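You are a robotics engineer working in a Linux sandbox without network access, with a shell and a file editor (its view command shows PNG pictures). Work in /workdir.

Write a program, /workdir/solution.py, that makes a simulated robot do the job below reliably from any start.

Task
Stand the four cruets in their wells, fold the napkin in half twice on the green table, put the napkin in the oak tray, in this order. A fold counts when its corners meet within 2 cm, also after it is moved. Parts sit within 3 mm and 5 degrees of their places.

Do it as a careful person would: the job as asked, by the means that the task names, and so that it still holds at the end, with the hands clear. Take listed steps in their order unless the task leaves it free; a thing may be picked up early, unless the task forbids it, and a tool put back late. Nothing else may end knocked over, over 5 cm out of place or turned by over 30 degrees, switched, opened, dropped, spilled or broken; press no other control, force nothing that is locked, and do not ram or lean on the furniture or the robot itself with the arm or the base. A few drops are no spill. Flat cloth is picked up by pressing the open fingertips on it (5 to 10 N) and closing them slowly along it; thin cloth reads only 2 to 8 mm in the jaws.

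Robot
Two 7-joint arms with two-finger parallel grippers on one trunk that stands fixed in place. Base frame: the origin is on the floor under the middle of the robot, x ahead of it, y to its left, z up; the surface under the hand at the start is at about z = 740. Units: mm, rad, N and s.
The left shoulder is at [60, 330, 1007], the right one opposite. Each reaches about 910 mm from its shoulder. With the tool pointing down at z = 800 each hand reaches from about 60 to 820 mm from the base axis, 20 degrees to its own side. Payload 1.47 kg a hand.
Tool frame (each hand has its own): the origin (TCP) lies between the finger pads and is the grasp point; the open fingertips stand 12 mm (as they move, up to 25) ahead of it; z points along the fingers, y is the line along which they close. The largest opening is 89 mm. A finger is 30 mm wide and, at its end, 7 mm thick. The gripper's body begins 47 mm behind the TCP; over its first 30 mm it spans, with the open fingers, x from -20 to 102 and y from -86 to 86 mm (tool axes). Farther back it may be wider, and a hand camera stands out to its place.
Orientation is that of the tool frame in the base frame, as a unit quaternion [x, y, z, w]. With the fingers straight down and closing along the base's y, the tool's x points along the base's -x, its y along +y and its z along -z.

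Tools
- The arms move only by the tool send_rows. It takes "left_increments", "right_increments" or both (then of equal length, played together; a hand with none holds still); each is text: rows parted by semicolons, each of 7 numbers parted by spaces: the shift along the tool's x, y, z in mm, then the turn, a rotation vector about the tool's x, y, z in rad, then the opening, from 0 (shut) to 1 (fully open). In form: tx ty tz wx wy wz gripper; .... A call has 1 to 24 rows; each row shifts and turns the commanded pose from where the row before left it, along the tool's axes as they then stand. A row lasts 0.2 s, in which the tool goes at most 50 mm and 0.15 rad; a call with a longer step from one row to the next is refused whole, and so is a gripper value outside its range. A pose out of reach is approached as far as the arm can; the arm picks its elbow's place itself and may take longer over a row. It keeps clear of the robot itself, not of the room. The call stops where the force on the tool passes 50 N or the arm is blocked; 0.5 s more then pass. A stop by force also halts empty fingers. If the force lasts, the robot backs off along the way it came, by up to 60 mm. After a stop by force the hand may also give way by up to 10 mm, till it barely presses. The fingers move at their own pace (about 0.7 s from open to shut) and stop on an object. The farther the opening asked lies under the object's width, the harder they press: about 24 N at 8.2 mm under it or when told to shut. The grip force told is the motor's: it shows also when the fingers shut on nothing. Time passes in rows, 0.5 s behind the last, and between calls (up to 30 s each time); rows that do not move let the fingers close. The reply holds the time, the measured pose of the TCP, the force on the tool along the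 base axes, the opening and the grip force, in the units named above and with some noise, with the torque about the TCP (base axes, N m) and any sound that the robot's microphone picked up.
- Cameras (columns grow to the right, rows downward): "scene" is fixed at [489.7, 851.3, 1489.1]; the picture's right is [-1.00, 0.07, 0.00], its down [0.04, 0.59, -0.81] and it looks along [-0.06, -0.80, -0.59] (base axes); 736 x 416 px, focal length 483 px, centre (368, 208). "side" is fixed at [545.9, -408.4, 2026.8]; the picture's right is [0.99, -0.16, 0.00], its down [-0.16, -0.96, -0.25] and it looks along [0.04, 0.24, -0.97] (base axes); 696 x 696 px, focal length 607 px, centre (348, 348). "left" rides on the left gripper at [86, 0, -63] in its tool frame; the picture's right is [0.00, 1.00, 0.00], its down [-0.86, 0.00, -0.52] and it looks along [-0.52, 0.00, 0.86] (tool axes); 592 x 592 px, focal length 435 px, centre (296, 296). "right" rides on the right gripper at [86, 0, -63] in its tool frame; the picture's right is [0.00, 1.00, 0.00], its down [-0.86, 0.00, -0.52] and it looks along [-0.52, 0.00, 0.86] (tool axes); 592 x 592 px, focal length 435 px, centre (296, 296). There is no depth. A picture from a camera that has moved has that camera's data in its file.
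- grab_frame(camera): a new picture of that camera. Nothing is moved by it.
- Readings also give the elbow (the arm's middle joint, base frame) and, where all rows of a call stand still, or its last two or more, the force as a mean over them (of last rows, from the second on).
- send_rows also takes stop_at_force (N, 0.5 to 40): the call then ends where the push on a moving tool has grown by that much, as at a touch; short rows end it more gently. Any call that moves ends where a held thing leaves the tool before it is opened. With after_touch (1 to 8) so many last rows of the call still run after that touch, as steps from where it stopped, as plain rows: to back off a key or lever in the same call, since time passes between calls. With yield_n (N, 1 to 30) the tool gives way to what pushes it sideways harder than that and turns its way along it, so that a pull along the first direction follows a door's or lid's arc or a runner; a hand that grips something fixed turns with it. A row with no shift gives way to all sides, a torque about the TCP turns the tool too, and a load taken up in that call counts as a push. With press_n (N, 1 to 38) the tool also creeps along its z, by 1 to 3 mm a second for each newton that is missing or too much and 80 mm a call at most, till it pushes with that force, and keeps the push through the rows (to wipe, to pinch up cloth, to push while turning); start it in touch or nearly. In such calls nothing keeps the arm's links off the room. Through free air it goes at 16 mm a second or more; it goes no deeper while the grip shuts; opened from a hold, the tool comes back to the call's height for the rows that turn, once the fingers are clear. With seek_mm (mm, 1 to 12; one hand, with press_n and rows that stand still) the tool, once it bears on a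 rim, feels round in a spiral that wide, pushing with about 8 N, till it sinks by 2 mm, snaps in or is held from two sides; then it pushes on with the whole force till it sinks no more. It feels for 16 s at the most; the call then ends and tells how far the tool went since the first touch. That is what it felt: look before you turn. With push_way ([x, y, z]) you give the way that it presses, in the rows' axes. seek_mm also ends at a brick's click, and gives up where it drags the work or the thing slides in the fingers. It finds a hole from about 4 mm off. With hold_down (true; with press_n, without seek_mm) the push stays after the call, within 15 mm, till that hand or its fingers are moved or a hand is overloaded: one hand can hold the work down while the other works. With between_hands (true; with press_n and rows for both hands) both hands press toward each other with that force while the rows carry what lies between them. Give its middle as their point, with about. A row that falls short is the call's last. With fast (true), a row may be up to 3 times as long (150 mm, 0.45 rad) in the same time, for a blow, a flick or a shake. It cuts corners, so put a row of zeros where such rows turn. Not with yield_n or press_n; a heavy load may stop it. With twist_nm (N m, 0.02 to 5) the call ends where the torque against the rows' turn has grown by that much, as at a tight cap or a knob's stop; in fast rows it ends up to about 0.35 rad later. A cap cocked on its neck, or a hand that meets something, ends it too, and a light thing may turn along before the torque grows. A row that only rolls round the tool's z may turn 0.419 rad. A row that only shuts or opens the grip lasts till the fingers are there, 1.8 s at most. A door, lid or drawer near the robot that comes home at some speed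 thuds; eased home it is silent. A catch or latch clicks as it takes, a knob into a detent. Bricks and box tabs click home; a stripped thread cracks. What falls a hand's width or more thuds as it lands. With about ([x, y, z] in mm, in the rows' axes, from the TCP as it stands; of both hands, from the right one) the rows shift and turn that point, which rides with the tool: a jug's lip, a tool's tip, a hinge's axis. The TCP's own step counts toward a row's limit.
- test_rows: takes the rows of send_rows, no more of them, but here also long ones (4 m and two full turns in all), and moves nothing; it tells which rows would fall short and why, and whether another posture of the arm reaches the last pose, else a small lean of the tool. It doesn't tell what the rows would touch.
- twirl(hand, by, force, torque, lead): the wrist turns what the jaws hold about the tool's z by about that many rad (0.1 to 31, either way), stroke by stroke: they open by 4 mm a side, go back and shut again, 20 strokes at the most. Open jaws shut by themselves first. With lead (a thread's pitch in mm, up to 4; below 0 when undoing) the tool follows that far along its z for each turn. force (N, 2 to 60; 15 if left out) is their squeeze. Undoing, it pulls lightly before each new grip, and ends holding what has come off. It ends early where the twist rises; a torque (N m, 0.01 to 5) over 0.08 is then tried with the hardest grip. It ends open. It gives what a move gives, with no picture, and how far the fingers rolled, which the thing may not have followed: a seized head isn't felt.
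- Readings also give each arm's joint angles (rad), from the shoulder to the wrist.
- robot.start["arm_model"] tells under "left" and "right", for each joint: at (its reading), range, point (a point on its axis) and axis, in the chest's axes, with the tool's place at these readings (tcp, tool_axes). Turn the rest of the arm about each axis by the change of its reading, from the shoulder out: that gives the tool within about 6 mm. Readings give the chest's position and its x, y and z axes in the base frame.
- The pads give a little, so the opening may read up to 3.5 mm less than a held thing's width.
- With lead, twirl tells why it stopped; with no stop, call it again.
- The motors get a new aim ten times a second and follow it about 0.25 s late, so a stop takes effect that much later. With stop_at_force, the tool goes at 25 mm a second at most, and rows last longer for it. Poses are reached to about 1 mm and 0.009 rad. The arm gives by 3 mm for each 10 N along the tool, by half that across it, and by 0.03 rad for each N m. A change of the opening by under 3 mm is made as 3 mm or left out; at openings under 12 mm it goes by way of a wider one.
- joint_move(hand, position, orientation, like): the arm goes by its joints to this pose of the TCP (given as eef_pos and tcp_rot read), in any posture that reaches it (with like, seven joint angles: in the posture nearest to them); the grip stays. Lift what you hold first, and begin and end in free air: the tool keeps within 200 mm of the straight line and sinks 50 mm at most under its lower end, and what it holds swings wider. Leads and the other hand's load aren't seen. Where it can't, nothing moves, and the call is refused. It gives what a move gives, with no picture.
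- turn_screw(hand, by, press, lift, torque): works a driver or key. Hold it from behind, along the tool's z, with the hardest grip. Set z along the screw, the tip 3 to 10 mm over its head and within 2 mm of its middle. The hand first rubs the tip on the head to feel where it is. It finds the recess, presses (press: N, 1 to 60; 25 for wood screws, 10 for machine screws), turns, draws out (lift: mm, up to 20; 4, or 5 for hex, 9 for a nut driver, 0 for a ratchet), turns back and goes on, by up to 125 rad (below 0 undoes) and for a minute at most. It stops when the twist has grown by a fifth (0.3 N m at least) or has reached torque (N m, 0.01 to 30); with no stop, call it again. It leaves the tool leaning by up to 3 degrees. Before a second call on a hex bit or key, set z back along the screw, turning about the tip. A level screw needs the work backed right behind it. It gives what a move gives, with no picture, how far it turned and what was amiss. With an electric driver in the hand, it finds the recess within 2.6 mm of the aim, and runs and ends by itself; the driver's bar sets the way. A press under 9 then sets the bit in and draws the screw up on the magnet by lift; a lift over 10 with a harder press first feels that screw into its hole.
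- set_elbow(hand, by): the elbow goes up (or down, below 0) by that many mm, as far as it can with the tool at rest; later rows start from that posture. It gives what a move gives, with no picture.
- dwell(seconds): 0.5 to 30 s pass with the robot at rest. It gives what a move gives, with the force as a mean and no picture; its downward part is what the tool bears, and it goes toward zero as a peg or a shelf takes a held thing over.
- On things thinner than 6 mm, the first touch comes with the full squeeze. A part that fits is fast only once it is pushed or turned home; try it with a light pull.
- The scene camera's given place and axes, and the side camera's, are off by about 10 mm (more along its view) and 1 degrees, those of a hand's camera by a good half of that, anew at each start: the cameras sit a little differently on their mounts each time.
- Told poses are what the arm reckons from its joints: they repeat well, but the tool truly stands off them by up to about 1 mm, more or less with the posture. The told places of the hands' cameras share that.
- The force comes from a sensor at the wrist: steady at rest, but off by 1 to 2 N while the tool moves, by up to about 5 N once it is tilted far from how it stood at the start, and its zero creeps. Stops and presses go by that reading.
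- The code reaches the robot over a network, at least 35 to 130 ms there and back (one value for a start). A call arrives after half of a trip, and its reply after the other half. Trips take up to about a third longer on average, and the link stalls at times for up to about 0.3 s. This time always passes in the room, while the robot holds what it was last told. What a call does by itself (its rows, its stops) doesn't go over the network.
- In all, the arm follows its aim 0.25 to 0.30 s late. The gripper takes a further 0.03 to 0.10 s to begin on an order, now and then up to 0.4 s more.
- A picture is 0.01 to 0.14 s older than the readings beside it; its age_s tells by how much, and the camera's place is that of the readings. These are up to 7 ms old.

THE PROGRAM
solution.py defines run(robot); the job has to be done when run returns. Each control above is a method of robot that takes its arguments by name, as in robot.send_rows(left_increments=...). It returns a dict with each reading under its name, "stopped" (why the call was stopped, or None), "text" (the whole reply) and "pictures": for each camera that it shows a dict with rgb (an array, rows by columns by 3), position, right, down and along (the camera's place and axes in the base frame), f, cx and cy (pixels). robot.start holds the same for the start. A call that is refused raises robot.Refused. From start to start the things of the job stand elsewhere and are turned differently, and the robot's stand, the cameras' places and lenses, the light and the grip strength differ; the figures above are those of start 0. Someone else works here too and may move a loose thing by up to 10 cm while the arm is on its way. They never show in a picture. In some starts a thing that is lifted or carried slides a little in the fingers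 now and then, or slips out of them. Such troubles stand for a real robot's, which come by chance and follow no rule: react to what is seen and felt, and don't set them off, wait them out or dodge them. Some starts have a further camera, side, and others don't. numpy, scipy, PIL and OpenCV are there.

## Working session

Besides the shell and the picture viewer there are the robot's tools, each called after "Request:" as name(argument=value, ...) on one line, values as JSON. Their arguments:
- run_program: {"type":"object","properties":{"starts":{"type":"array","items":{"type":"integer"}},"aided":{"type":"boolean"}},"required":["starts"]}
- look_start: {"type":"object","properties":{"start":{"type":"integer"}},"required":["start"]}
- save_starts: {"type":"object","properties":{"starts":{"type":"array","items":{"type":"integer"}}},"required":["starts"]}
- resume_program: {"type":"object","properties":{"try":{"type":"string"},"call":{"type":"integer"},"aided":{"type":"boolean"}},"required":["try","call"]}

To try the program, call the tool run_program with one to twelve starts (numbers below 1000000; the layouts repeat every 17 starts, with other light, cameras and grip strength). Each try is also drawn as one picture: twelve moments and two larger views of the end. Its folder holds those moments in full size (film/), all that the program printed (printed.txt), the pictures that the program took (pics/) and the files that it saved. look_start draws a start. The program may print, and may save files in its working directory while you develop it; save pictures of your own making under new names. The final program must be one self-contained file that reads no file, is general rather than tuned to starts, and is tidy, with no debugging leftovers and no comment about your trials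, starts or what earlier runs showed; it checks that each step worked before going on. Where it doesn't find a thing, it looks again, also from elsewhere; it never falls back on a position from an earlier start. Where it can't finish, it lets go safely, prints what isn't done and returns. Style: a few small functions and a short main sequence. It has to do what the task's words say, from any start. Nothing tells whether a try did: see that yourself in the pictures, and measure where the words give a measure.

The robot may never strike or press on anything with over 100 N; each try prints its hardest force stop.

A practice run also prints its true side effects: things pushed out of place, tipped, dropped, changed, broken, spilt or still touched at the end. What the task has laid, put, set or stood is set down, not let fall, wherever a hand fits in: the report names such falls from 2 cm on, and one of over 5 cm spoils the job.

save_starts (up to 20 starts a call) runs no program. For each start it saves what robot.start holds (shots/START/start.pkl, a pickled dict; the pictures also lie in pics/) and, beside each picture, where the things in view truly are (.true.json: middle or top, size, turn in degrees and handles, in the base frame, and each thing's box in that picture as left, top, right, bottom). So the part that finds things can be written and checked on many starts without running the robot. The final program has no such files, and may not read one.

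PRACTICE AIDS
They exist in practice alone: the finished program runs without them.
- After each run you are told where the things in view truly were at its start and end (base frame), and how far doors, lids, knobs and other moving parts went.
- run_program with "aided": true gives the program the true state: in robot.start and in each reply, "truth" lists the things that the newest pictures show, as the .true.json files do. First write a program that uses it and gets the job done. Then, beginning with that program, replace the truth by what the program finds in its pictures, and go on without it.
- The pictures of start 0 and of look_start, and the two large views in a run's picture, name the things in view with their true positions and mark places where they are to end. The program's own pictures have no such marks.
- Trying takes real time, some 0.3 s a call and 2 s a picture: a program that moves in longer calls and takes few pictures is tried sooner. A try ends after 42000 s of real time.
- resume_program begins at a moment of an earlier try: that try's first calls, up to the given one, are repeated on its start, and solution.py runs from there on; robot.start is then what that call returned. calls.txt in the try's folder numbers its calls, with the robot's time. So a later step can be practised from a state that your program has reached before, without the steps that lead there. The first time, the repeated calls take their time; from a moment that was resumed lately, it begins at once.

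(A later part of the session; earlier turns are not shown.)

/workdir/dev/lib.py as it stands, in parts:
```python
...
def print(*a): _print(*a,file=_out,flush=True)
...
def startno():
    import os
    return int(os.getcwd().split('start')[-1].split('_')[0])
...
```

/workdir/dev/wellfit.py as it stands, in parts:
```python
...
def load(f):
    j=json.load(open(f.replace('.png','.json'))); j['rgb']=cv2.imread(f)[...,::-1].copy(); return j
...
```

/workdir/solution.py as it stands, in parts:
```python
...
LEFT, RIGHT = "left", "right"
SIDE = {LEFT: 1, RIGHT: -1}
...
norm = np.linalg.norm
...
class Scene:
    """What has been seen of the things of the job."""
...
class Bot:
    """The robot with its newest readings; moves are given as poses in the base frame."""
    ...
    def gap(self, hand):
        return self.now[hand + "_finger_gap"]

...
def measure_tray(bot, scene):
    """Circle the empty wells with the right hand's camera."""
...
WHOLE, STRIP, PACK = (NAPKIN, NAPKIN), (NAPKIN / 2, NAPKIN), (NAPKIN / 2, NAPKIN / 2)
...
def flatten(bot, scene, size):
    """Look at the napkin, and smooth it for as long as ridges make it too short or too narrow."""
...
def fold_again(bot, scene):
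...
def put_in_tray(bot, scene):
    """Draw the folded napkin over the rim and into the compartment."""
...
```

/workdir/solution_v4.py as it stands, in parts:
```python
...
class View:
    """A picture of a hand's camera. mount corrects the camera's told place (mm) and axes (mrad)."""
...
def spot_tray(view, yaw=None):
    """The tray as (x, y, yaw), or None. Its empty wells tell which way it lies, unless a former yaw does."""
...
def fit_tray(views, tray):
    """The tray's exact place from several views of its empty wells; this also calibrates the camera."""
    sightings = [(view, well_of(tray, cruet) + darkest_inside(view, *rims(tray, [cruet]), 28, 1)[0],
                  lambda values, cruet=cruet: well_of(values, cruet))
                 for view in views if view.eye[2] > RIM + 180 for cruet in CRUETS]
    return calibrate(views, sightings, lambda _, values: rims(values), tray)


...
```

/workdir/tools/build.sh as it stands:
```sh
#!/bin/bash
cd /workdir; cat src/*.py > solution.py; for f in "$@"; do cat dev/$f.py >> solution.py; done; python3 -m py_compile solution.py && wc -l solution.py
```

```bash
cd /workdir && cat > dev/e32.py <<'EOF'


def _peek(bot,tag):
    for cam in ('scene','right'):
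        r=bot.robot.grab_frame(camera=cam)
        t=[q for q in r.get('truth',[]) if q['name']=='napkin']
        if t:
            c=np.array(t[0]['own_corners']); print(tag,'T %.0f'%max(norm(a-b) for a in c for b in c),c.astype(int).tolist(),t[0]['centre'],t[0]['top_z']); return
    print(tag,'unseen')

_th=thickness
def thickness(bot,hand):
    v=_th(bot,hand); print('   thick',[(h[0],bot.gap(h),bot.now[h+'_grasp_force'],round(_th(bot,h),2)) for h in SIDE]); return v

def _run(robot):
    bot,scene=Bot(robot),Scene(); _B[0]=bot
    measure_tray(bot,scene)
    scene.napkin=np.array([[505,20,740.]]*4)
    flatten(bot,scene,STRIP)
    real=globals()['pinch']
    def fake(b,sp,o,f,r,l):
        ok=real(b,sp,o,f,r,{LEFT:1,RIGHT:1} if o==48 else l)
        return ok
    globals()['pinch']=fake
    try: fold_again(bot,scene); put_in_tray(bot,scene)
    except Failed as e: print('Stopped',e)
EOF
tools/build.sh log e32; grep -n "def measure_tray" -A28 solution.py; for d in runs/047*; do echo $d; grep -E "squeeze|thick|is_neat" $d/log.txt | cut -c1-120 | tr '\n' '|' | sed 's/squeeze//g; s/t[0-9]* //g' | cut -c1-600; echo; done
```

```text
1301 solution.py
629:def measure_tray(bot, scene):
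630-    """Circle the empty wells with the right hand's camera."""
631-    for _ in range(3):
632-        find_tray(bot, scene)
633-        yaw, views = scene.tray[2], []
634-        bot.swing(RIGHT, on_tray(scene.tray, WELLS_AHEAD, 30, 930), down(yaw - 90), WELL_TUCK)
635-        for ahead, left, z, turn in ((0, 30, 930, -90), (-30, 0, 930, -180), (0, -30, 930, -260), (0, 30, 840, -260),
636-                                     (0, 0, 840, -175), (0, 0, 840, -90)):
637-            bot.go(RIGHT, on_tray(scene.tray, WELLS_AHEAD + ahead, left, z), down(yaw + turn))
638-            views.append(bot.look(RIGHT))
639-        tray = fit_tray(views, scene.tray)
640-        if tray is not None:
641-            scene.tray = tray
642-            return
643-    raise Failed("the wells are not to be made out")
644-
645-
646-def distance(hand, points):
647-    return norm(points[..., :2] - SHOULDER[hand], axis=-1)
648-
649-
650-def hand_for(point):
651-    return RIGHT if distance(RIGHT, point) <= REACH else LEFT
652-
653-
654-def tuck_for(hand, point):
655-    return np.interp(point[1], [-150, 100], [WELL_TUCK, 60]) * (hand == RIGHT)
656-
657-
runs/047_start3578
36  ('r', 2.0, 27.8) ('l', 2.0, 27.8)|47 is_neaTrue|58  ('l', 2.8, 19.9) ('r', 3.2, 23.5)|98  ('l', 3.2, 18.9) ('r', 3.2, 16.7)|113 is_neaTrue|125  ('r', 7.6, 26.5)|

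runs/047_start3579
35  ('r', 1.9, 28.1) ('l', 1.9, 27.2)|46 is_neaTrue|58  ('l', 2.8, 28.1) ('r', 4.0, 27.7)|73 is_neaTrue|83  ('r', 3.7, 27.5)|98  ('r', 3.1, 28.7)|

runs/047_start3581
38  ('r', 2.0, 27.7) ('l', 2.0, 27.7)|49 is_neaTrue|62  ('l', 2.7, 28.3) ('r', 4.8, 17.5)|77 is_neaTrue|87  ('r', 3.2, 27.2)|

runs/047_start3584
37  ('r', 1.9, 23.3) ('l', 1.9, 23.9)|48 is_neaTrue|59  ('l', 2.9, 24.9) ('r', 2.9, 20.7)|98  ('l', 2.9, 26.8) ('r', 3.5, 26.6)|113 is_neaTrue|122  ('r', 3.5, 27.0)|

runs/047_start3586
54  ('r', 2.2, 28.1) ('l', 2.2, 22.0)|66 is_neaTrue|78  ('l', 3.2, 16.7) ('r', 2.5, 27.4)|118  ('l', 2.9, 27.6) ('r', 2.2, 18.2)|157  ('l', 2.9, 28.4) ('r', 2.2, 25.1)|196  ('l', 2.9, 28.1) ('r', 3.6, 27.5)|212 is_neaTrue|222  ('r', 3.2, 28.0)|

runs/047_start3589
38  ('r', 2.0, 27.9) ('l', 2.0, 28.0)|49 is_neaTrue|62  ('l', 3.2, 20.3) ('r', 2.0, 24.0)|102  ('l', 2.8, 19.6) ('r', 2.0, 28.1)|143  ('l', 3.2, 21.0) ('r', 3.2, 27.7)|158 is_neaTrue|170  ('r', 3.6, 28.1)|

runs/047_start3591
38  ('r', 2.0, 25.5) ('l', 2.0, 27.8)|49 is_neaTrue|61  ('l', 2.8, 28.0) ('r', 5.2, 17.2)|76 is_neaTrue|86  ('r', 3.6, 27.6)|100  ('r', 3.6, 28.6)|

runs/047_start3593
38  ('r', 2.0, 25.1) ('l', 2.0, 23.8)|49 is_neaTrue|62  ('l', 3.2, 20.6) ('r', 3.2, 28.1)|77 is_neaTrue|89  ('r', 3.2, 27.7)|

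runs/047_start3595
36  ('r', 1.9, 27.8) ('l', 1.9, 21.5)|48 is_neaTrue|61  ('l', 3.0, 27.7) ('r', 3.7, 28.2)|76 is_neaTrue|89  ('r', 3.3, 27.7)|

runs/047_start3596
35  ('r', 2.1, 27.9) ('l', 2.1, 28.3)|46 is_neaTrue|59  ('l', 3.1, 20.1) ('r', 3.9, 20.6)|100  ('l', 2.9, 28.1) ('r', 2.9, 19.6)|139  ('l', 2.9, 19.2) ('r', 3.9, 16.5)|154 is_neaTrue|165  ('r', 3.1, 28.2)|

runs/047_start3598
33  ('r', 2.0, 28.3) ('l', 2.0, 28.1)|44 is_neaTrue|57  ('l', 3.3, 21.3) ('r', 3.6, 27.9)|95  ('l', 3.3, 21.9) ('r', 3.6, 28.0)|110 is_neaTrue|121  ('r', 3.6, 17.7)|

runs/047_start3601
35  ('r', 2.1, 28.1) ('l', 2.1, 27.4)|46 is_neaTrue|58  ('l', 3.1, 24.2) ('r', 3.9, 28.1)|74 is_neaTrue|85  ('r', 3.1, 27.9)|
```

Request:
resume_program(try="051_start3605", call=218, aided=true)

```text
start 3605: the program ran to its end; ended at 416 s after 57 calls; force stops 0; side effects: none; picture: runs/052_start3605/film.png
truly, at the start (base frame, mm): salt shaker middle [371.0, 152.0, 771.0], turned -142.0 degrees; pepper shaker middle [664.0, 115.0, 773.0], turned 132.0 degrees; vinegar cruet middle [674.0, 187.0, 785.0], turned 78.0 degrees; oil cruet middle [439.0, 161.0, 785.0], turned 8.0 degrees; napkin middle [467.0, -134.0, 741.0], its own corners [[650.0, -287.0, 741.0], [619.0, 48.0, 741.0], [284.0, 17.0, 741.0], [312.0, -313.0, 741.0]], 100% lying open; green table top [645.0, -183.0, 740.0], turned 90.0 degrees; oak tray top [424.0, -480.0, 748.0], turned 90.0 degrees; oak tray middle [460.0, -480.0, 752.0], turned -90.0 degrees; tray leaflet middle [832.0, -409.0, 873.0], turned -76.0 degrees
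truly, at the end (base frame, mm): salt shaker middle [581.0, -380.0, 779.0], turned 121.0 degrees; pepper shaker middle [582.0, -435.0, 781.0], turned 110.0 degrees; vinegar cruet middle [582.0, -497.0, 793.0], turned 45.0 degrees; oil cruet middle [582.0, -564.0, 793.0], turned 10.0 degrees; napkin middle [499.0, 7.0, 741.0], its own corners [[418.0, -163.0, 741.0], [419.0, 176.0, 741.0], [418.0, 175.0, 741.0], [417.0, -162.0, 741.0]], 51% lying open; green table top [645.0, -183.0, 740.0], turned 90.0 degrees; oak tray top [425.0, -479.0, 748.0], turned 90.0 degrees; oak tray middle [461.0, -478.0, 752.0], turned -90.0 degrees; tray leaflet middle [832.0, -409.0, 873.0], turned -76.0 degrees
```

Request:
resume_program(try="051_start3610", call=249, aided=true)

```text
start 3610: the program ran to its end; ended at 394 s after 59 calls; force stops 0; side effects: none; picture: runs/053_start3610/film.png
truly, at the start (base frame, mm): salt shaker middle [663.0, 227.0, 771.0], turned 57.0 degrees; pepper shaker middle [487.0, 255.0, 773.0], turned 172.0 degrees; vinegar cruet middle [361.0, 366.0, 785.0], turned -7.0 degrees; oil cruet middle [251.0, 401.0, 785.0], turned -129.0 degrees; napkin middle [408.0, 55.0, 741.0], its own corners [[592.0, -96.0, 741.0], [558.0, 238.0, 741.0], [224.0, 204.0, 741.0], [254.0, -125.0, 741.0]], 100% lying open; green table top [595.0, -33.0, 740.0], turned 90.0 degrees; oak tray top [374.0, -330.0, 748.0], turned 90.0 degrees; oak tray middle [410.0, -330.0, 752.0], turned -90.0 degrees; tray leaflet middle [780.0, -297.0, 873.0], turned -95.0 degrees
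truly, at the end (base frame, mm): salt shaker middle [530.0, -233.0, 779.0], turned 23.0 degrees; pepper shaker middle [530.0, -288.0, 781.0], turned 161.0 degrees; vinegar cruet middle [530.0, -349.0, 793.0], turned -37.0 degrees; oil cruet middle [530.0, -417.0, 793.0], turned 177.0 degrees; napkin middle [501.0, 11.0, 741.0], its own corners [[420.0, -158.0, 741.0], [421.0, 179.0, 741.0], [420.0, 180.0, 742.0], [418.0, -156.0, 741.0]], 52% lying open; green table top [595.0, -33.0, 740.0], turned 90.0 degrees; oak tray top [374.0, -330.0, 748.0], turned 90.0 degrees; oak tray middle [410.0, -330.0, 752.0], turned -90.0 degrees; tray leaflet middle [780.0, -297.0, 873.0], turned -95.0 degrees
```

Request:
resume_program(try="051_start3611", call=211, aided=true)

```text
start 3611: the program ran to its end; ended at 368 s after 53 calls; force stops 0; side effects: none; picture: runs/054_start3611/film.png
truly, at the start (base frame, mm): salt shaker middle [503.0, 254.0, 771.0], turned 40.0 degrees; pepper shaker middle [486.0, 147.0, 773.0], turned 158.0 degrees; vinegar cruet middle [672.0, 227.0, 785.0], turned -104.0 degrees; oil cruet middle [411.0, 114.0, 785.0], turned 61.0 degrees; napkin middle [595.0, -68.0, 741.0], its own corners [[786.0, -210.0, 741.0], [736.0, 123.0, 741.0], [404.0, 72.0, 741.0], [450.0, -255.0, 741.0]], 100% lying open; green table top [745.0, -133.0, 740.0], turned 90.0 degrees; oak tray top [524.0, -430.0, 748.0], turned 90.0 degrees
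truly, at the end (base frame, mm): salt shaker middle [681.0, -332.0, 779.0], turned 32.0 degrees; pepper shaker middle [681.0, -388.0, 781.0], turned -165.0 degrees; vinegar cruet middle [682.0, -449.0, 793.0], turned -127.0 degrees; oil cruet middle [682.0, -516.0, 793.0], turned 59.0 degrees; napkin middle [523.0, 7.0, 741.0], its own corners [[441.0, -163.0, 741.0], [443.0, 176.0, 741.0], [442.0, 176.0, 742.0], [440.0, -161.0, 741.0]], 51% lying open; green table top [745.0, -133.0, 740.0], turned 90.0 degrees; oak tray top [524.0, -430.0, 748.0], turned 90.0 degrees; oak tray middle [560.0, -430.0, 752.0], turned -90.0 degrees; tray leaflet middle [917.0, -282.0, 873.0], turned -94.0 degrees
```

```bash
cd /workdir && for d in runs/052* runs/053* runs/054*; do echo $d; tail -5 $d/log.txt | cut -c1-200; done; grep -n "mount" solution.py | head -20
```

```text
runs/052_start3605
  File "solution.py", line 643, in measure_tray
    raise Failed("the wells are not to be made out")
<run_path>.Failed: the wells are not to be made out

END real 517 t 416.3 TRUE pairs 1 1 all 339 top 743 [[418, -163], [419, 176], [418, 175], [417, -162]]
runs/053_start3610
  File "solution.py", line 643, in measure_tray
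    raise Failed("the wells are not to be made out")
<run_path>.Failed: the wells are not to be made out

END real 418 t 394.0 TRUE pairs 3 2 all 338 top 744 [[420, -158], [421, 179], [420, 180], [418, -156]]
runs/054_start3611
  File "solution.py", line 643, in measure_tray
    raise Failed("the wells are not to be made out")
<run_path>.Failed: the wells are not to be made out

END real 367 t 368.3 TRUE pairs 2 1 all 339 top 743 [[441, -163], [443, 176], [442, 176], [440, -161]]
102:        self.mount = {hand: np.zeros(6) for hand in SIDE}
120:        return View(self.now["pictures"][hand], self.mount[hand])
225:    """A picture of a hand's camera. mount corrects the camera's told place (mm) and axes (mrad)."""
227:    def __init__(self, picture, mount):
228:        self.picture, self.mount = picture, mount
235:        return self.picture["position"] + self.mount[:3] @ self.told
239:        return cv2.Rodrigues(self.mount[3:] / 1000)[0] @ self.told
381:    mount, count = views[0].mount, len(guess)
382:    start, spread = np.r_[guess, mount], np.r_[np.full(count, 15), 6, 6, 9, 8, 8, 8]
386:        mount[:] = values[count:]
390:    def mounted(view, values):
391:        mount[:] = values[count:]
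393:    values, share = fit(views, mounted, least_squares(misses, start, loss="soft_l1").x, spread, (10, 6, 3, 2))
394:    mount[:] = (values if share > 0.65 else start)[count:]
1228:        META.append(dict(call=_calls[0],hand=h,tag='/'.join(_stack),pos=r[h+'_eef_pos'],rot=r[h+'_tcp_rot'],gap=self.gap(h),truth=_truth[0],mount=self.mount[h].tolist())); json.dump(META,open('meta.json','w'))
1256:_watch('find_tray',lambda r,b,s:_tray(s)); _watch('measure_tray',lambda r,b,s:(*_tray(s),b.mount[RIGHT]))
1257:_watch('survey_cruets',lambda r,b,s:(b.mount[LEFT],*[(c.name[:3],(s.feet[c]-(_cr(c)[0] if c.name in K else 0))[:2].round(1).tolist()) for c in s.feet]))
```

```bash
cd /workdir && ls runs/051_start3605/pics | head -30 | tr '\n' ' '; ls runs/051_start3605/pics | wc -l; f=$(ls runs/051_start3605/pics/*.json | sed -n 6p); cat $f | cut -c1-600; sed -n 222,250p solution.py; sed -n 372,400p solution.py; sed -n 610,628p solution.py; ls tools
```

```text
000_left.json 000_left.png 000_right.json 000_right.png 000_scene.json 000_scene.png 000_side.json 000_side.png 003_right.json 003_right.png 009_right.json 009_right.png 012_right.json 012_right.png 014_right.json 014_right.png 016_right.json 016_right.png 019_right.json 019_right.png 021_right.json 021_right.png 030_left.json 030_left.png 034_left.json 034_left.png 042_right.json 042_right.png 045_right.json 045_right.png 138
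{"position": [576.4, -356.9, 993.0], "right": [0.9999, 0.013, -0.0024], "down": [0.0125, -0.8565, 0.516], "along": [0.0047, -0.516, -0.8566], "f": 435.3, "cx": 296.0, "cy": 296.0, "age_s": 0.132}
# ---------------------------------------------------------------- seeing

class View:
    """A picture of a hand's camera. mount corrects the camera's told place (mm) and axes (mrad)."""

    def __init__(self, picture, mount):
        self.picture, self.mount = picture, mount
        self.told = np.array([picture["right"], picture["down"], picture["along"]], float)
        self.centre = np.array([picture["cx"], picture["cy"]]) - 0.5
        self.image = np.log(cv2.GaussianBlur(np.asarray(picture["rgb"], np.float32), (0, 0), 0.9) + 10)

    @property
    def eye(self):
        return self.picture["position"] + self.mount[:3] @ self.told

    @property
    def axes(self):
        return cv2.Rodrigues(self.mount[3:] / 1000)[0] @ self.told

    def pixels(self, points):
        seen = (points - self.eye) @ self.axes.T
        return self.centre + self.picture["f"] * seen[..., :2] / np.maximum(seen[..., 2:], 1)

    def cast(self, pixels, z):
        """Where the rays through these pixels meet the height z."""
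        rays = (pixels - self.centre) / self.picture["f"] @ self.axes[:2] + self.axes[2]
        return self.eye + rays * ((z - self.eye[2]) / rays[..., 2])[..., None]

    def grain(self, points):
    matches = [darkest_inside(view, *rims(guess, count=16), 24, 2) for guess in guesses]
    choice = np.argmax([score for _, score in matches])
    return guesses[choice] + matches[choice][0] if matches[choice][1] > 0.06 else None


def calibrate(views, sightings, outline, guess):
    """Fit the values of an outline and the camera's place on its hand together; None if they do not fit.

    sightings are (view, point as that view shows it, function of the values that gives the point)."""
    mount, count = views[0].mount, len(guess)
    start, spread = np.r_[guess, mount], np.r_[np.full(count, 15), 6, 6, 9, 8, 8, 8]
    pixels = [view.pixels(point) for view, point, _ in sightings]

    def misses(values):
        mount[:] = values[count:]
        parts = [view.cast(pixel, point[2]) - where(values) for (view, point, where), pixel in zip(sightings, pixels)]
        return np.r_[np.ravel(parts) / 2, (values - start) / spread]

    def mounted(view, values):
        mount[:] = values[count:]
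        return outline(view, values)
    values, share = fit(views, mounted, least_squares(misses, start, loss="soft_l1").x, spread, (10, 6, 3, 2))
    mount[:] = (values if share > 0.65 else start)[count:]
    return values[:count] if share > 0.65 else None


def fit_tray(views, tray):
    """The tray's exact place from several views of its empty wells; this also calibrates the camera."""
    sightings = [(view, well_of(tray, cruet) + darkest_inside(view, *rims(tray, [cruet]), 28, 1)[0],
WELL_TUCK = 130.0       # keeps the right elbow off the wall behind the tray
TRAY_LOOKOUTS = PARK[RIGHT][0], (560, -130, 1100), (450, -60, 1120)
CRUET_LOOKOUTS = ((500, 100, 1120), 90), ((500, 400, 1100), 270)
SEARCH = (400, 300), (650, 300), (450, 20), (700, 20)
TIPPING_WRIST = np.array([345.0, -10.0, 0.0])       # above this place the right wrist can lay the hand nearly level


def find_tray(bot, scene):
    """Look for the tray from high up; gives the view that shows it."""
    known = scene.tray is not None
    for pos in ([on_tray(scene.tray, 70, 100, 1080)] if known else []) + list(TRAY_LOOKOUTS):
        view = bot.look_from(RIGHT, pos, -90, PARK[RIGHT][2])
        tray = spot_tray(view, scene.tray[2] if known else None)
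        if tray is not None:
            scene.tray = tray
            return view
    raise Failed("the tray is not to be seen")


build.sh
cl.sh
crop.py
ex.sh
held.py
lay.py
mont.py
nth.sh
pics.py
res.sh
spots.py
summ.py
```

```bash
cd /workdir && cat > tools/mount.py <<'EOF'
import sys,glob,json,numpy as np,importlib.util
from PIL import Image
spec=importlib.util.spec_from_file_location('S','/workdir/solution_v4.py'); S=importlib.util.module_from_spec(spec); sys.modules['S']=S; spec.loader.exec_module(S)
out={}
for d in sys.argv[1:]:
    fs=[f for f in sorted(glob.glob(d+'/pics/*_right.json')) if not f.split('/')[-1].startswith('000')]
    m=np.zeros(6)
    def V(f):
        p=json.load(open(f)); p={k:(np.array(v) if isinstance(v,list) else v) for k,v in p.items()}; p['rgb']=np.array(Image.open(f[:-5]+'.png').convert('RGB')); return S.View(p,m)
    k=0
    while True:
        t=S.spot_tray(V(fs[k]),None); k+=1
        if t is not None: break
    t=S.fit_tray([V(f) for f in fs[k:k+6]],t)
    out[int(d.split('start')[-1])]=(t.round(1).tolist(),m.round(1).tolist())
print(out)
EOF
python3 tools/mount.py runs/051_start36{05,10,11,06,14}
```

```text
{3605: ([460.7, -479.4, -0.2], [-1.7, -3.5, -6.4, 7.7, -3.0, -8.8]), 3610: ([409.5, -330.2, 0.1], [-2.6, -1.1, 4.4, -1.9, -6.8, 4.3]), 3611: ([561.2, -428.9, -0.3], [-0.7, 0.2, -0.4, 3.4, -5.2, 1.4]), 3606: ([410.5, -279.0, -0.1], [-3.5, -1.5, -6.4, 3.2, 8.9, -8.7]), 3614: ([410.1, -479.4, 0.0], [3.6, 2.5, -7.6, -7.0, -5.8, 6.7])}
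```

```bash
cd /workdir && python3 - <<'EOF'
s=open('dev/e32.py').read()
s=s.replace("    measure_tray(bot,scene)\n","    CAL={3605: ([460.7, -479.4, -0.2], [-1.7, -3.5, -6.4, 7.7, -3.0, -8.8]), 3610: ([409.5, -330.2, 0.1], [-2.6, -1.1, 4.4, -1.9, -6.8, 4.3]), 3611: ([561.2, -428.9, -0.3], [-0.7, 0.2, -0.4, 3.4, -5.2, 1.4])}[startno()]\n    scene.tray=np.array(CAL[0]); bot.mount[RIGHT][:]=CAL[1]\n")
open('dev/e32.py','w').write(s)
EOF
tools/build.sh log e32
```

```text
1302 solution.py
```

Request:
resume_program(try="051_start3605", call=218, aided=true)

```text
start 3605: the program ran to its end; ended at 448 s after 52 calls; force stops 0; side effects: none; picture: runs/055_start3605/film.png
truly, at the start (base frame, mm): salt shaker middle [371.0, 152.0, 771.0], turned -142.0 degrees; pepper shaker middle [664.0, 115.0, 773.0], turned 132.0 degrees; vinegar cruet middle [674.0, 187.0, 785.0], turned 78.0 degrees; oil cruet middle [439.0, 161.0, 785.0], turned 8.0 degrees; napkin middle [467.0, -134.0, 741.0], its own corners [[650.0, -287.0, 741.0], [619.0, 48.0, 741.0], [284.0, 17.0, 741.0], [312.0, -313.0, 741.0]], 100% lying open; green table top [645.0, -183.0, 740.0], turned 90.0 degrees; oak tray top [424.0, -480.0, 748.0], turned 90.0 degrees; oak tray middle [460.0, -480.0, 752.0], turned -90.0 degrees; tray leaflet middle [832.0, -409.0, 873.0], turned -76.0 degrees
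truly, at the end (base frame, mm): salt shaker middle [581.0, -380.0, 779.0], turned 121.0 degrees; pepper shaker middle [582.0, -435.0, 781.0], turned 110.0 degrees; vinegar cruet middle [582.0, -497.0, 793.0], turned 45.0 degrees; oil cruet middle [582.0, -564.0, 793.0], turned 10.0 degrees; napkin middle [426.0, -476.0, 750.0], its own corners [[351.0, -391.0, 750.0], [351.0, -391.0, 751.0], [350.0, -390.0, 752.0], [352.0, -393.0, 749.0]], 26% lying open; green table top [645.0, -183.0, 740.0], turned 90.0 degrees; oak tray top [425.0, -479.0, 748.0], turned 90.0 degrees; oak tray middle [461.0, -478.0, 752.0], turned -90.0 degrees; tray leaflet middle [832.0, -409.0, 873.0], turned -76.0 degrees
```

Request:
resume_program(try="051_start3610", call=249, aided=true)

```text
start 3610: the program ran to its end; ended at 405 s after 51 calls; force stops 0; side effects: none; picture: runs/056_start3610/film.png
truly, at the start (base frame, mm): salt shaker middle [663.0, 227.0, 771.0], turned 57.0 degrees; pepper shaker middle [487.0, 255.0, 773.0], turned 172.0 degrees; vinegar cruet middle [361.0, 366.0, 785.0], turned -7.0 degrees; oil cruet middle [251.0, 401.0, 785.0], turned -129.0 degrees; napkin middle [408.0, 55.0, 741.0], its own corners [[592.0, -96.0, 741.0], [558.0, 238.0, 741.0], [224.0, 204.0, 741.0], [254.0, -125.0, 741.0]], 100% lying open; green table top [595.0, -33.0, 740.0], turned 90.0 degrees; oak tray top [374.0, -330.0, 748.0], turned 90.0 degrees; oak tray middle [410.0, -330.0, 752.0], turned -90.0 degrees; tray leaflet middle [780.0, -297.0, 873.0], turned -95.0 degrees
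truly, at the end (base frame, mm): salt shaker middle [530.0, -233.0, 779.0], turned 23.0 degrees; pepper shaker middle [530.0, -288.0, 781.0], turned 161.0 degrees; vinegar cruet middle [530.0, -349.0, 793.0], turned -37.0 degrees; oil cruet middle [530.0, -417.0, 793.0], turned 177.0 degrees; napkin middle [374.0, -327.0, 750.0], its own corners [[296.0, -245.0, 749.0], [294.0, -245.0, 751.0], [293.0, -245.0, 752.0], [296.0, -248.0, 749.0]], 26% lying open; green table top [595.0, -33.0, 740.0], turned 90.0 degrees; oak tray top [374.0, -330.0, 748.0], turned 90.0 degrees; oak tray middle [410.0, -330.0, 752.0], turned -90.0 degrees; tray leaflet middle [780.0, -297.0, 873.0], turned -95.0 degrees
```

Request:
resume_program(try="051_start3611", call=211, aided=true)

```text
start 3611: the program ran to its end; ended at 468 s after 95 calls; force stops 0; side effects: none; picture: runs/057_start3611/film.png
truly, at the start (base frame, mm): salt shaker middle [503.0, 254.0, 771.0], turned 40.0 degrees; pepper shaker middle [486.0, 147.0, 773.0], turned 158.0 degrees; vinegar cruet middle [672.0, 227.0, 785.0], turned -104.0 degrees; oil cruet middle [411.0, 114.0, 785.0], turned 61.0 degrees; napkin middle [595.0, -68.0, 741.0], its own corners [[786.0, -210.0, 741.0], [736.0, 123.0, 741.0], [404.0, 72.0, 741.0], [450.0, -255.0, 741.0]], 100% lying open; green table top [745.0, -133.0, 740.0], turned 90.0 degrees; oak tray top [524.0, -430.0, 748.0], turned 90.0 degrees
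truly, at the end (base frame, mm): salt shaker middle [681.0, -332.0, 779.0], turned 32.0 degrees; pepper shaker middle [681.0, -388.0, 781.0], turned -165.0 degrees; vinegar cruet middle [682.0, -449.0, 793.0], turned -127.0 degrees; oil cruet middle [682.0, -516.0, 793.0], turned 59.0 degrees; napkin middle [500.0, 98.0, 745.0], its own corners [[490.0, 200.0, 741.0], [453.0, 209.0, 741.0], [373.0, 113.0, 741.0], [405.0, 150.0, 741.0]], 30% lying open; green table top [745.0, -133.0, 740.0], turned 90.0 degrees; oak tray top [524.0, -430.0, 748.0], turned 90.0 degrees
```

```bash
cd /workdir && for d in runs/055* runs/056* runs/057*; do echo $d; cat $d/log.txt | cut -c1-220; done
```

```text
runs/055_start3605
2 t344 spot_cloth [[586, -161], [591, 180], [423, 180], [417, -159]] [341. 168. 339. 169.] 0.94 TRUE pairs 1 1 all 339 top 743 [[418, -163], [419, 176], [418, 175], [417, -162]]
14 t383 squeeze ('l', 2.7, 19.8) ('r', 3.2, 20.6)
   thick [('l', 2.7, 19.7, 2.53), ('r', 3.2, 20.1, 3.04)]
   thick [('l', 2.7, 19.7, 2.53), ('r', 3.2, 20.1, 3.04)]
  # 20 394.9 ['release'] ['left hand out of reach, approached as far as the arm can: row 2 (row 2: the arm is stretched; short by 7.0 mm '] 
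29 t409 spot_cloth [[590, -42], [592, 129], [422, 129], [423, -42]] [171. 169. 171. 168.] 0.94 TRUE pairs 12 2 all 14 top 756 [[421, 123], [420, 125], [419, 123], [418, 111]]
29 t409 is_neat True
34 t416 find_tray [ 462.3 -477.2   -0.3] [ 1.3  0.8 -0.3]
41 t430 squeeze ('r', 3.6, 19.9)
   thick [('l', 88.7, 0.0, 88.14), ('r', 3.6, 20.0, 3.44)]
52 t448 spot_cloth [[505, -572], [522, -400], [351, -388], [341, -560]] [172. 171. 172. 165.] 1.00 TRUE pairs 2 2 all 5 top 763 [[351, -391], [351, -391], [350, -390], [352, -393]]
END real 447 t 448.3 TRUE pairs 2 2 all 5 top 763 [[351, -391], [351, -391], [350, -390], [352, -393]]
runs/056_start3610
2 t324 spot_cloth [[585, -159], [587, 180], [421, 179], [417, -159]] [338. 166. 338. 168.] 0.93 TRUE pairs 3 2 all 338 top 744 [[420, -158], [421, 179], [420, 180], [418, -156]]
13 t343 squeeze ('l', 3.5, 22.7) ('r', 4.9, 22.1)
   thick [('l', 3.2, 21.4, 3.07), ('r', 4.3, 20.7, 4.15)]
   thick [('l', 3.2, 21.4, 3.07), ('r', 4.3, 20.7, 4.15)]
  # 19 354.8 ['release'] ['left hand out of reach, approached as far as the arm can: row 2 (row 2: the arm is stretched; short by 6.0 mm '] 
28 t369 spot_cloth [[587, -49], [590, 121], [423, 124], [419, -45]] [170. 167. 170. 169.] 0.96 TRUE pairs 14 1 all 14 top 757 [[427, 124], [424, 125], [423, 125], [421, 111]]
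28 t369 is_neat True
34 t376 find_tray [ 409.4 -330.1    0.1] [-0.6 -0.1  0.1]
40 t387 squeeze ('r', 4.1, 22.4)
   thick [('l', 88.3, 0.1, 87.74), ('r', 3.5, 22.8, 3.4)]
51 t404 spot_cloth [[457, -422], [464, -246], [291, -245], [290, -419]] [176. 173. 174. 167.] 0.94 TRUE pairs 3 1 all 5 top 763 [[296, -245], [294, -245], [293, -245], [296, -248]]
END real 244 t 404.5 TRUE pairs 3 1 all 5 top 763 [[296, -245], [294, -245], [293, -245], [296, -248]]
runs/057_start3611
2 t303 spot_cloth [[608, -161], [614, 178], [447, 179], [439, -160]] [339. 167. 339. 169.] 0.96 TRUE pairs 2 1 all 339 top 743 [[441, -163], [443, 176], [442, 176], [440, -161]]
15 t337 squeeze ('l', 3.2, 15.3) ('r', 1.9, 17.1)
   thick [('l', 3.2, 15.3, 2.95), ('r', 1.9, 17.0, 1.68)]
   thick [('l', 3.2, 15.3, 2.95), ('r', 1.9, 17.0, 1.68)]
  # 21 348.8 ['release'] ['left hand out of reach, approached as far as the arm can: row 2 (row 2: the arm is stretched; short by 7.0 mm '] 
30 t364 spot_cloth [[595, -51], [609, 122], [426, 126], [419, -43]] [173. 183. 169. 176.] 0.97 TRUE pairs 113 92 all 117 top 773 [[540, 140], [508, 162], [424, 124], [430, 113]]
30 t364 is_neat True
34 t369 find_tray [ 562.3 -427.3   -0.6] [ 2.3  2.7 -0.6]
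41 t383 squeeze ('r', 1.9, 20.0)
   thick [('l', 88.8, 0.0, 88.24), ('r', 1.9, 20.2, 1.74)]
49 t395 spot_cloth [[570, -30], [593, 137], [424, 134], [427, -35]] [169. 169. 169. 143.] 0.82 TRUE pairs 111 94 all 118 top 771 [[539, 154], [506, 175], [423, 131], [432, 124]]
57 t410 squeeze ('r', 1.9, 19.5)
   thick [('l', 88.8, 0.0, 88.24), ('r', 1.9, 19.3, 1.73)]
65 t422 spot_cloth [[573, -6], [586, 153], [420, 145], [428, -26]] [160. 167. 170. 146.] 0.79 TRUE pairs 108 93 all 116 top 770 [[532, 170], [499, 190], [419, 143], [429, 138]]
73 t436 squeeze ('r', 1.9, 20.2)
   thick [('l', 88.8, 0.0, 88.24), ('r', 1.9, 19.9, 1.74)]
81 t447 spot_cloth [[596, 23], [582, 174], [406, 155], [429, -13]] [152. 177. 169. 171.] 0.84 TRUE pairs 100 90 all 115 top 768 [[514, 191], [479, 204], [406, 152], [422, 152]]
88 t459 squeeze ('r', 2.7, 20.0)
   thick [('l', 88.8, 0.1, 88.24), ('r', 1.9, 19.8, 1.74)]
95 t468 spot_cloth [[596, 72], [523, 194], [374, 114], [437, -23]] [143. 170. 151. 186.] 0.56 TRUE pairs 99 125 all 146 top 769 [[490, 200], [453, 209], [373, 113], [405, 150]]
Stopped the fingers get no hold of the folded napkin
END real 368 t 468.0 TRUE pairs 99 125 all 146 top 769 [[490, 200], [453, 209], [373, 113], [405, 150]]
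```

```bash
cd /workdir && python3 - <<'EOF'
import glob,re
for d in sorted(glob.glob('runs/0[345]*')):
    try: L=open(d+'/all.txt').read().split('\n')
    except: continue
    fs=[]
    for l in L:
        for g,f in re.findall(r'gap ([\d.]+) ([\d.]+) el',l):
            if float(g)<6: fs.append(float(f))
    if not fs: continue
    fs.sort()
    log=open(d+'/log.txt').read()
    sq=re.findall(r"squeeze \('l', ([\d.]+), ([\d.]+)\) \('r', ([\d.]+), ([\d.]+)\)",log)
    print(d[5:],'max %.1f'%fs[int(len(fs)*.9)],' '.join('%s/%s(%s)'%(a,c,e[:2]) for a,b,c,e in sq)[:110])
EOF
```

```text
030_start3400 max 28.1 
030_start3401 max 26.0 
030_start3402 max 28.2 
030_start3403 max 27.4 
030_start3404 max 21.2 
030_start3405 max 28.4 
030_start3406 max 28.2 
030_start3407 max 28.2 
030_start3408 max 25.2 
030_start3409 max 28.3 
030_start3410 max 28.4 
030_start3411 max 28.2 
031_start3419 max 28.2 
031_start3421 max 28.2 
031_start3423 max 25.3 
031_start3425 max 28.1 
031_start3426 max 28.1 
031_start3428 max 25.1 
031_start3431 max 24.1 
031_start3433 max 28.0 
031_start3436 max 24.2 
031_start3438 max 28.3 3.0/5.9(22)
031_start3442 max 23.2 
031_start3443 max 28.3 
033_start3426 max 28.1 2.9/2.1(27) 2.9/12.0(24) 2.9/12.0(24) 2.3/3.1(28) 2.3/2.3(28) 11.2/2.1(24)
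033_start3433 max 28.0 
033_start3436 max 24.7 
033_start3453 max 28.1 3.1/4.5(25)
033_start3455 max 28.2 2.8/2.4(26) 2.8/2.8(28) 2.0/2.0(28) 12.4/0.0(17) 2.4/2.0(27) 8.0/3.6(22)
033_start3457 max 28.3 2.9/4.1(27)
033_start3459 max 28.2 
033_start3460 max 28.4 
033_start3462 max 21.3 
033_start3465 max 27.9 
035_start3513 max 23.0 2.8/3.1(23)
036_start3513 max 22.9 
037_start3513 max 22.8 2.8/4.9(15)
039_start3516 max 21.2 3.3/4.1(20) 3.3/4.1(20)
039_start3518 max 21.7 2.1/3.2(21) 3.2/4.4(18)
039_start3521 max 21.3 1.6/3.9(21) 2.1/2.1(21) 3.2/3.2(21)
039_start3523 max 22.4 3.2/4.3(21) 3.2/3.5(22)
039_start3525 max 28.3 2.9/3.9(28) 2.9/3.9(27)
039_start3527 max 21.1 3.2/3.6(21) 2.9/4.0(15)
039_start3528 max 28.0 2.4/2.0(23) 2.0/3.7(27) 2.0/2.4(22) 2.0/2.4(21) 2.0/4.1(17) 2.7/4.4(27)
039_start3530 max 28.3 2.8/3.6(27) 2.8/3.9(27)
039_start3533 max 28.3 
039_start3535 max 28.4 2.7/1.9(24) 2.7/1.9(28) 1.6/2.4(16) 2.7/1.9(28) 1.6/3.5(27) 2.7/2.7(28)
039_start3538 max 28.2 2.9/3.5(18) 3.3/3.5(27)
039_start3540 max 20.9 3.5/3.5(20) 2.9/2.6(20) 3.2/1.9(17) 3.2/2.6(15) 3.2/1.9(21) 1.9/1.9(18)
040_start3516 max 20.9 3.3/4.1(20) 3.3/1.9(20) 3.0/4.1(20) 3.0/4.4(20) 3.7/3.3(20) 3.0/5.9(12)
040_start3518 max 22.2 2.9/2.5(22) 2.9/4.0(21) 2.9/3.6(21) 2.5/3.2(22) 3.6/5.5(15) 3.2/3.2(22)
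040_start3521 max 21.2 3.7/3.7(21) 3.7/6.0(19) 3.2/12.0(20) 2.8/2.3(20) 2.1/2.1(19) 3.2/2.1(21)
040_start3523 max 22.1 2.7/5.1(15) 2.7/12.4(20) 3.5/3.5(21) 2.7/1.9(21) 3.2/3.5(21) 3.2/3.2(21)
040_start3525 max 28.0 2.9/6.0(16) 3.9/5.7(17) 2.9/2.1(17) 2.9/2.3(23) 3.1/2.1(23) 2.9/12.0(24)
040_start3527 max 21.0 3.2/4.0(20) 3.2/2.2(20) 3.2/3.6(15) 2.9/2.5(20) 3.2/4.3(21) 12.2/10.4(18)
040_start3528 max 28.2 3.1/3.7(27) 2.7/2.7(27) 2.7/4.8(28) 2.7/2.0(27) 12.9/3.7(28) 3.1/3.1(23)
040_start3530 max 28.1 3.1/3.6(28) 3.1/3.6(27) 2.8/3.6(28) 2.8/12.0(26) 2.8/2.5(27) 2.8/2.0(18)
040_start3533 max 28.3 2.3/3.3(27) 2.3/3.6(28) 2.3/12.9(25) 3.3/3.3(27) 3.3/3.3(28) 2.3/2.6(27)
040_start3535 max 28.2 3.2/4.1(25) 3.2/9.2(28) 2.7/4.9(16) 2.4/3.2(28) 3.2/3.2(19) 1.9/1.9(24)
040_start3538 max 28.2 2.9/2.4(21) 3.3/4.0(28) 7.3/3.5(26) 9.7/3.3(26) 2.9/5.5(21) 2.9/7.3(20)
040_start3540 max 21.3 3.2/3.8(20) 3.5/3.8(20) 2.9/2.9(15) 3.5/3.5(19) 4.5/8.0(18) 12.2/10.2(20)
041_start3541 max 24.3 2.9/3.5(24)
041_start3542 max 28.2 3.1/3.6(28)
041_start3543 max 28.2 3.1/5.5(20)
041_start3544 max 27.9 3.0/3.4(27)
041_start3545 max 28.3 2.8/4.4(22)
041_start3546 max 28.0 2.8/4.0(23)
041_start3547 max 28.3 3.1/3.9(27)
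041_start3548 max 28.3 2.9/2.0(28) 3.2/2.0(26) 2.9/3.2(27)
041_start3549 max 28.3 3.2/3.6(28)
041_start3550 max 25.1 3.6/3.6(24)
041_start3551 max 28.2 3.7/3.7(27)
041_start3552 max 28.0 3.2/3.6(28)
044_start3555 max 26.4 
046_start3572 max 28.2 
047_start3578 max 27.9 2.8/3.2(23) 3.2/3.2(16)
047_start3579 max 28.3 2.8/4.0(27)
047_start3581 max 28.3 2.7/4.8(17)
047_start3584 max 27.2 2.9/2.9(20) 2.9/3.5(26)
047_start3586 max 28.3 3.2/2.5(27) 2.9/2.2(18) 2.9/2.2(25) 2.9/3.6(27)
047_start3589 max 28.2 3.2/2.0(24) 2.8/2.0(28) 3.2/3.2(27)
047_start3591 max 28.5 2.8/5.2(17)
047_start3593 max 28.2 3.2/3.2(28)
047_start3595 max 28.3 3.0/3.7(28)
047_start3596 max 28.2 3.1/3.9(20) 2.9/2.9(19) 2.9/3.9(16)
047_start3598 max 28.2 3.3/3.6(27) 3.3/3.6(28)
047_start3601 max 28.1 3.1/3.9(28)
048_start3578 max 28.1 
049_start3578 max 28.1 
050_start3578 max 28.2 
055_start3605 max 20.1 2.7/3.2(20)
056_start3610 max 23.0 3.5/4.9(22)
057_start3611 max 20.0 3.2/1.9(17)
```

```bash
cd /workdir && sed -n 8,20p runs/057_start3611/all.txt | sed 's/ el \[[^]]*\] q \[[^]]*\]//g' | cut -c1-220; echo; sed -n 8,16p runs/055_start3605/all.txt | sed 's/ el \[[^]]*\] q \[[^]]*\]//g' | cut -c1-220; echo; sed -n 8,15p runs/056_start3610/all.txt | sed 's/ el \[[^]]*\] q \[[^]]*\]//g' | cut -c1-220
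```

```text
9 315.7 ['lay_pack'] send_rows l [593.3, 8.2, 875.1] F [-0.4, -0.3, -0.1] gap 88.8 0.1
10 317.0 ['bear_on'] send_rows l [596.8, 7.4, 805.8] F [-0.3, -0.1, 0.4] gap 47.5 0.0 r [453.5, 11.5, 806.0] F [-0.2, -0.4, -0.3] gap 47.5 0.0
11 318.9 ['bear_on'] send_rows l [597.7, 7.6, 769.4] F [-0.3, 0.0, 0.3] gap 47.5 0.0 r [454.9, 10.1, 770.0] F [0.0, 0.0, 0.5] gap 47.5 0.4
12 320.2 ['bear_on'] send_rows l [596.5, 6.0, 764.9] F [-1.5, 1.6, 14.2] gap 49.1 3.4 r [458.2, 13.0, 768.4] F [-1.7, -0.6, 13.4] gap 50.0 2.9
13 328.2 ['pinch'] send_rows l [597.6, 5.2, 766.8] F [-1.1, 1.8, 16.9] gap 6.5 2.9 r [459.8, 15.9, 770.9] F [-1.3, 0.7, 17.4] gap 7.6 3.2
14 335.6 ['squeeze'] send_rows l [598.6, 5.0, 767.6] F [0.0, -0.3, -0.1] gap 3.5 7.3 r [460.5, 16.1, 771.9] F [-0.1, 0.3, -0.2] gap 2.4 5.2
15 337.4 ['squeeze'] send_rows l [598.8, 4.8, 767.3] F [-0.3, -0.2, 0.5] gap 3.2 15.3 r [460.5, 16.4, 771.6] F [0.2, -0.3, -0.2] gap 1.9 17.1
16 339.0 ['pinch'] send_rows l [595.3, 6.9, 773.6] F [-0.2, -0.3, 0.1] gap 3.2 15.3 r [457.6, 10.3, 777.1] F [0.3, -0.1, 0.0] gap 1.9 17.0
17 340.9 ['lay'] send_rows l [596.0, 8.1, 931.2] F [-0.1, -0.1, -0.1] gap 3.2 15.6 r [457.0, 10.7, 934.6] F [0.0, -0.5, -0.5] gap 1.9 17.2
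18 342.9 ['lay'] send_rows l [576.8, 203.7, 941.2] F [-3.1, -0.5, 0.3] gap 3.2 15.3 r [432.1, 204.2, 940.0] F [3.0, -0.4, -0.2] gap 1.9 17.7
19 346.1 ['lay'] send_rows l [576.7, -38.4, 774.9] F [-5.2, 0.3, 0.5] gap 3.2 15.6 r [431.9, -36.0, 775.0] F [4.8, -0.7, 0.3] gap 1.9 17.1
20 346.9 ['release'] send_rows l [579.1, -37.7, 777.9] F [-0.2, -0.3, -0.2] gap 24.3 0.0 r [429.9, -36.6, 776.7] F [0.3, -0.2, -0.5] gap 24.0 0.1
21 348.8 ['release'] send_rows l [578.5, -56.8, 812.4] F [-0.4, -0.3, 0.0] gap 24.3 0.1 r [429.7, -59.9, 816.5] F [0.1, 0.0, -0.9] gap 24.0 0.0

9 358.5 ['bear_on'] send_rows l [574.8, 8.3, 806.7] F [0.2, 0.2, 0.1] gap 48.5 0.0 r [430.4, 11.8, 806.9] F [-0.2, -0.6, 0.2] gap 48.5 0.1
10 360.4 ['bear_on'] send_rows l [574.8, 8.1, 769.9] F [-0.1, 0.3, 0.2] gap 48.5 0.1 r [430.5, 10.7, 769.8] F [0.3, -0.4, 0.9] gap 48.5 0.1
11 361.6 ['bear_on'] send_rows l [574.2, 7.4, 765.5] F [-1.0, 2.1, 15.2] gap 50.0 2.8 r [432.5, 13.0, 768.6] F [-1.6, -1.8, 13.9] gap 50.3 3.5
12 373.8 ['pinch'] send_rows l [575.2, 6.4, 767.3] F [-0.1, 1.0, 15.3] gap 4.1 13.3 r [434.2, 14.3, 770.6] F [-0.3, -1.7, 17.0] gap 3.6 7.8
13 381.0 ['squeeze'] send_rows l [574.9, 6.2, 768.0] F [-0.3, 0.1, 0.4] gap 2.7 19.8 r [433.9, 13.9, 771.5] F [-0.5, -0.5, 0.3] gap 3.2 13.5
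14 382.8 ['squeeze'] send_rows r [434.0, 14.1, 771.4] F [-0.4, -0.6, 0.7] gap 3.2 20.6
15 384.5 ['pinch'] send_rows l [572.2, 8.5, 774.1] F [-0.1, 0.0, 0.1] gap 2.7 19.7 r [432.5, 11.1, 778.7] F [-0.2, -0.9, -0.1] gap 3.2 20.1
16 387.1 ['lay'] send_rows l [572.3, 9.1, 931.9] F [-0.1, 0.1, 0.3] gap 2.7 20.1 r [431.3, 11.4, 937.3] F [-0.4, -0.4, -0.3] gap 3.2 19.8
17 389.2 ['lay'] send_rows l [576.3, 204.6, 940.8] F [-0.2, 0.0, 0.2] gap 2.7 19.3 r [432.8, 204.2, 940.2] F [0.4, -0.9, -0.4] gap 3.2 19.4

9 336.4 ['lay_pack'] send_rows l [569.1, 9.3, 873.6] F [-0.3, -0.1, -0.7] gap 88.8 0.0
10 337.6 ['bear_on'] send_rows l [571.9, 8.9, 807.5] F [-0.9, -0.3, 0.1] gap 48.1 0.0 r [429.7, 11.0, 807.2] F [0.4, 0.0, 0.1] gap 47.5 0.1
11 338.6 ['bear_on'] send_rows l [572.5, 10.2, 768.8] F [-0.3, -0.4, -0.2] gap 48.1 0.0 r [429.6, 11.1, 769.4] F [0.1, -0.1, -0.2] gap 47.5 0.1
12 339.8 ['bear_on'] send_rows l [573.1, 9.0, 765.8] F [-1.3, 1.3, 15.7] gap 49.7 2.9 r [434.4, 13.3, 766.7] F [-1.4, -1.4, 15.7] gap 49.7 3.4
13 342.8 ['pinch'] send_rows l [573.4, 7.7, 767.5] F [-0.4, 0.5, 16.0] gap 3.5 22.7 r [435.6, 13.7, 768.8] F [-0.3, -1.2, 16.8] gap 4.9 22.1
14 344.4 ['pinch'] send_rows l [571.3, 10.3, 773.7] F [-0.4, -0.1, -0.3] gap 3.2 21.4 r [432.7, 11.0, 777.1] F [-0.1, 0.0, -0.2] gap 4.3 20.7
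15 347.1 ['lay'] send_rows l [571.6, 10.6, 930.4] F [-0.4, -0.2, -0.7] gap 3.2 21.3 r [432.4, 10.8, 935.4] F [0.1, 0.1, -0.4] gap 4.3 20.4
16 349.1 ['lay'] send_rows l [575.9, 205.2, 940.1] F [-3.3, 0.3, -0.5] gap 3.2 21.5 r [432.5, 205.6, 939.9] F [2.9, 0.2, 0.1] gap 4.3 20.3
```

```bash
cd /workdir && ls -la dev | awk '{print $5,$9}' | tr '\n' ';'; echo; ls *.md notes* 2>/dev/null; for f in 27 28 29; do echo "#### e$f"; cat dev/e$f.py | cut -c1-220; done
```

```text
 ;4096 .;4096 ..;1512 base.py;5666 c1.py;3682 clear.py;1456 e1.py;3725 e10.py;493 e11.py;646 e12.py;1645 e13.py;1249 e14.py;610 e15.py;1480 e16.py;1548 e17.py;535 e18.py;511 e19.py;1411 e2.py;301 e20.py;1157 e21.py;601 e22.py;398 e23.py;536 e24.py;1003 e25.py;1410 e26.py;274 e27.py;1641 e28.py;487 e29.py;2507 e3.py;420 e30.py;955 e31.py;1209 e32.py;3690 e4.py;4271 e5.py;4707 e6.py;4612 e7.py;5410 e8.py;3709 e9.py;1756 kin.py;6988 lib.py;4813 log.py;10359 old_spread.txt;961 t_bad.py;708 t_cal.py;1290 t_col.py;882 t_det.py;928 t_det2.py;782 t_el.py;649 t_end.py;1853 t_fall.py;1346 t_fall2.py;1053 t_gap.py;1061 t_hand.py;942 t_hold.py;1462 t_in.py;1481 t_in2.py;657 t_left.py;923 t_miss.py;572 t_nap.py;524 t_nap0.py;1098 t_ov.py;500 t_ov2.py;594 t_ov3.py;361 t_post.py;710 t_prof.py;553 t_prof2.py;701 t_prof3.py;1480 t_relay.py;1951 t_rim.py;582 t_rim2.py;1214 t_sink.py;2207 t_sw.py;1728 t_sw2.py;528 t_sw3.py;648 t_sw4.py;1120 t_take.py;1138 t_tuck.py;756 t_wood.py;62 v.py;926 wellfit.py;
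#### e27


def _run(robot):
    bot,scene=Bot(robot),Scene(); _B[0]=bot
    view=bot.look(RIGHT)
    for ridge in ((0,0),(25,0),(0,25)):
        c,s=fit_cloth(view,np.subtract(PACK,ridge),TABLE+2); print(ridge,c[:,:2].round().tolist(),lengths(c),s)
    spot_cloth(view,PACK,TABLE+2)
#### e28


def lay2(bot, ends, rots, heading, lean, aheads, heights, ts, gap=24, up=3):
    paths = {hand: [] for hand in ends}
    for t in np.linspace(0, 1, 13):
        ahead, height = (np.interp(t, ts, way) for way in (aheads, heights))
        for hand, end in ends.items():
            trailing = Rot.from_rotvec(unit(heading + 90) * np.radians(lean[hand] * max(0, t - 0.3) / 0.7))
            rot = trailing * rots[hand]
            paths[hand].append((end + unit(heading) * ahead + UP * height - rot.apply([0, 0, 25]), rot, 0))
    bot.line({hand: (bot.pos(hand) + UP * 176, None, None) for hand in ends}, step=30)
    bot.line({hand: (path[0][0] + UP * 14, path[0][1], None) for hand, path in paths.items()}, step=30)
    _peek(bot,'hang')
    bot.play(paths)
    _peek(bot,'down')
    release(bot, ends, UP * 60 + unit(heading) * 35)
    _peek(bot,'free')

def _peek(bot,tag):
    for cam in ('scene','right'):
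        r=bot.robot.grab_frame(camera=cam)
        t=[q for q in r['truth'] if q['name']=='napkin']
        if t: print(tag,np.array(t[0]['own_corners']).astype(int).tolist(),t[0]['top_z']); return
    print(tag,'unseen')

def _run(robot):
    bot,scene=Bot(robot),Scene(); _B[0]=bot
    bot.asked={LEFT:0,RIGHT:0}
    print(bot.gap(LEFT),bot.gap(RIGHT),bot.pos(LEFT),bot.pos(RIGHT))
    crease=np.array([505,(bot.pos(LEFT)[1]+bot.pos(RIGHT)[1])/2-40,TABLE])
    ends={h:crease+[67.7*SIDE[h],0,0] for h in SIDE}
    A=dict(lean={LEFT:15,RIGHT:15},aheads=[-235,-135,-14,0],heights=[162,140,15,10],ts=[0,0.4,0.92,1])
    A.update(VAR)
    print('V',VAR)
    lay2(bot,ends,{LEFT: down(180, 10, 180), RIGHT: down(0, 14, 0)},-90,**A)
#### e29


def _peek(bot,tag):
    v=bot.look(RIGHT); t=K.get('napkin')
    print(tag,'gaps',bot.gap(LEFT),bot.gap(RIGHT),bot.now['left_grasp_force'],bot.now['right_grasp_force'],t and np.array(t['own_corners']).astype(int).tolist())

def _run(robot):
    bot,scene=Bot(robot),Scene(); _B[0]=bot
    bot.asked={LEFT:0,RIGHT:0}
    _peek(bot,'0')
    for h in (15,15,15,25,30,76):
        bot.line({hand: (bot.pos(hand) + UP * h, None, None) for hand in SIDE}, step=30)
        _peek(bot,'+%d'%h)
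```

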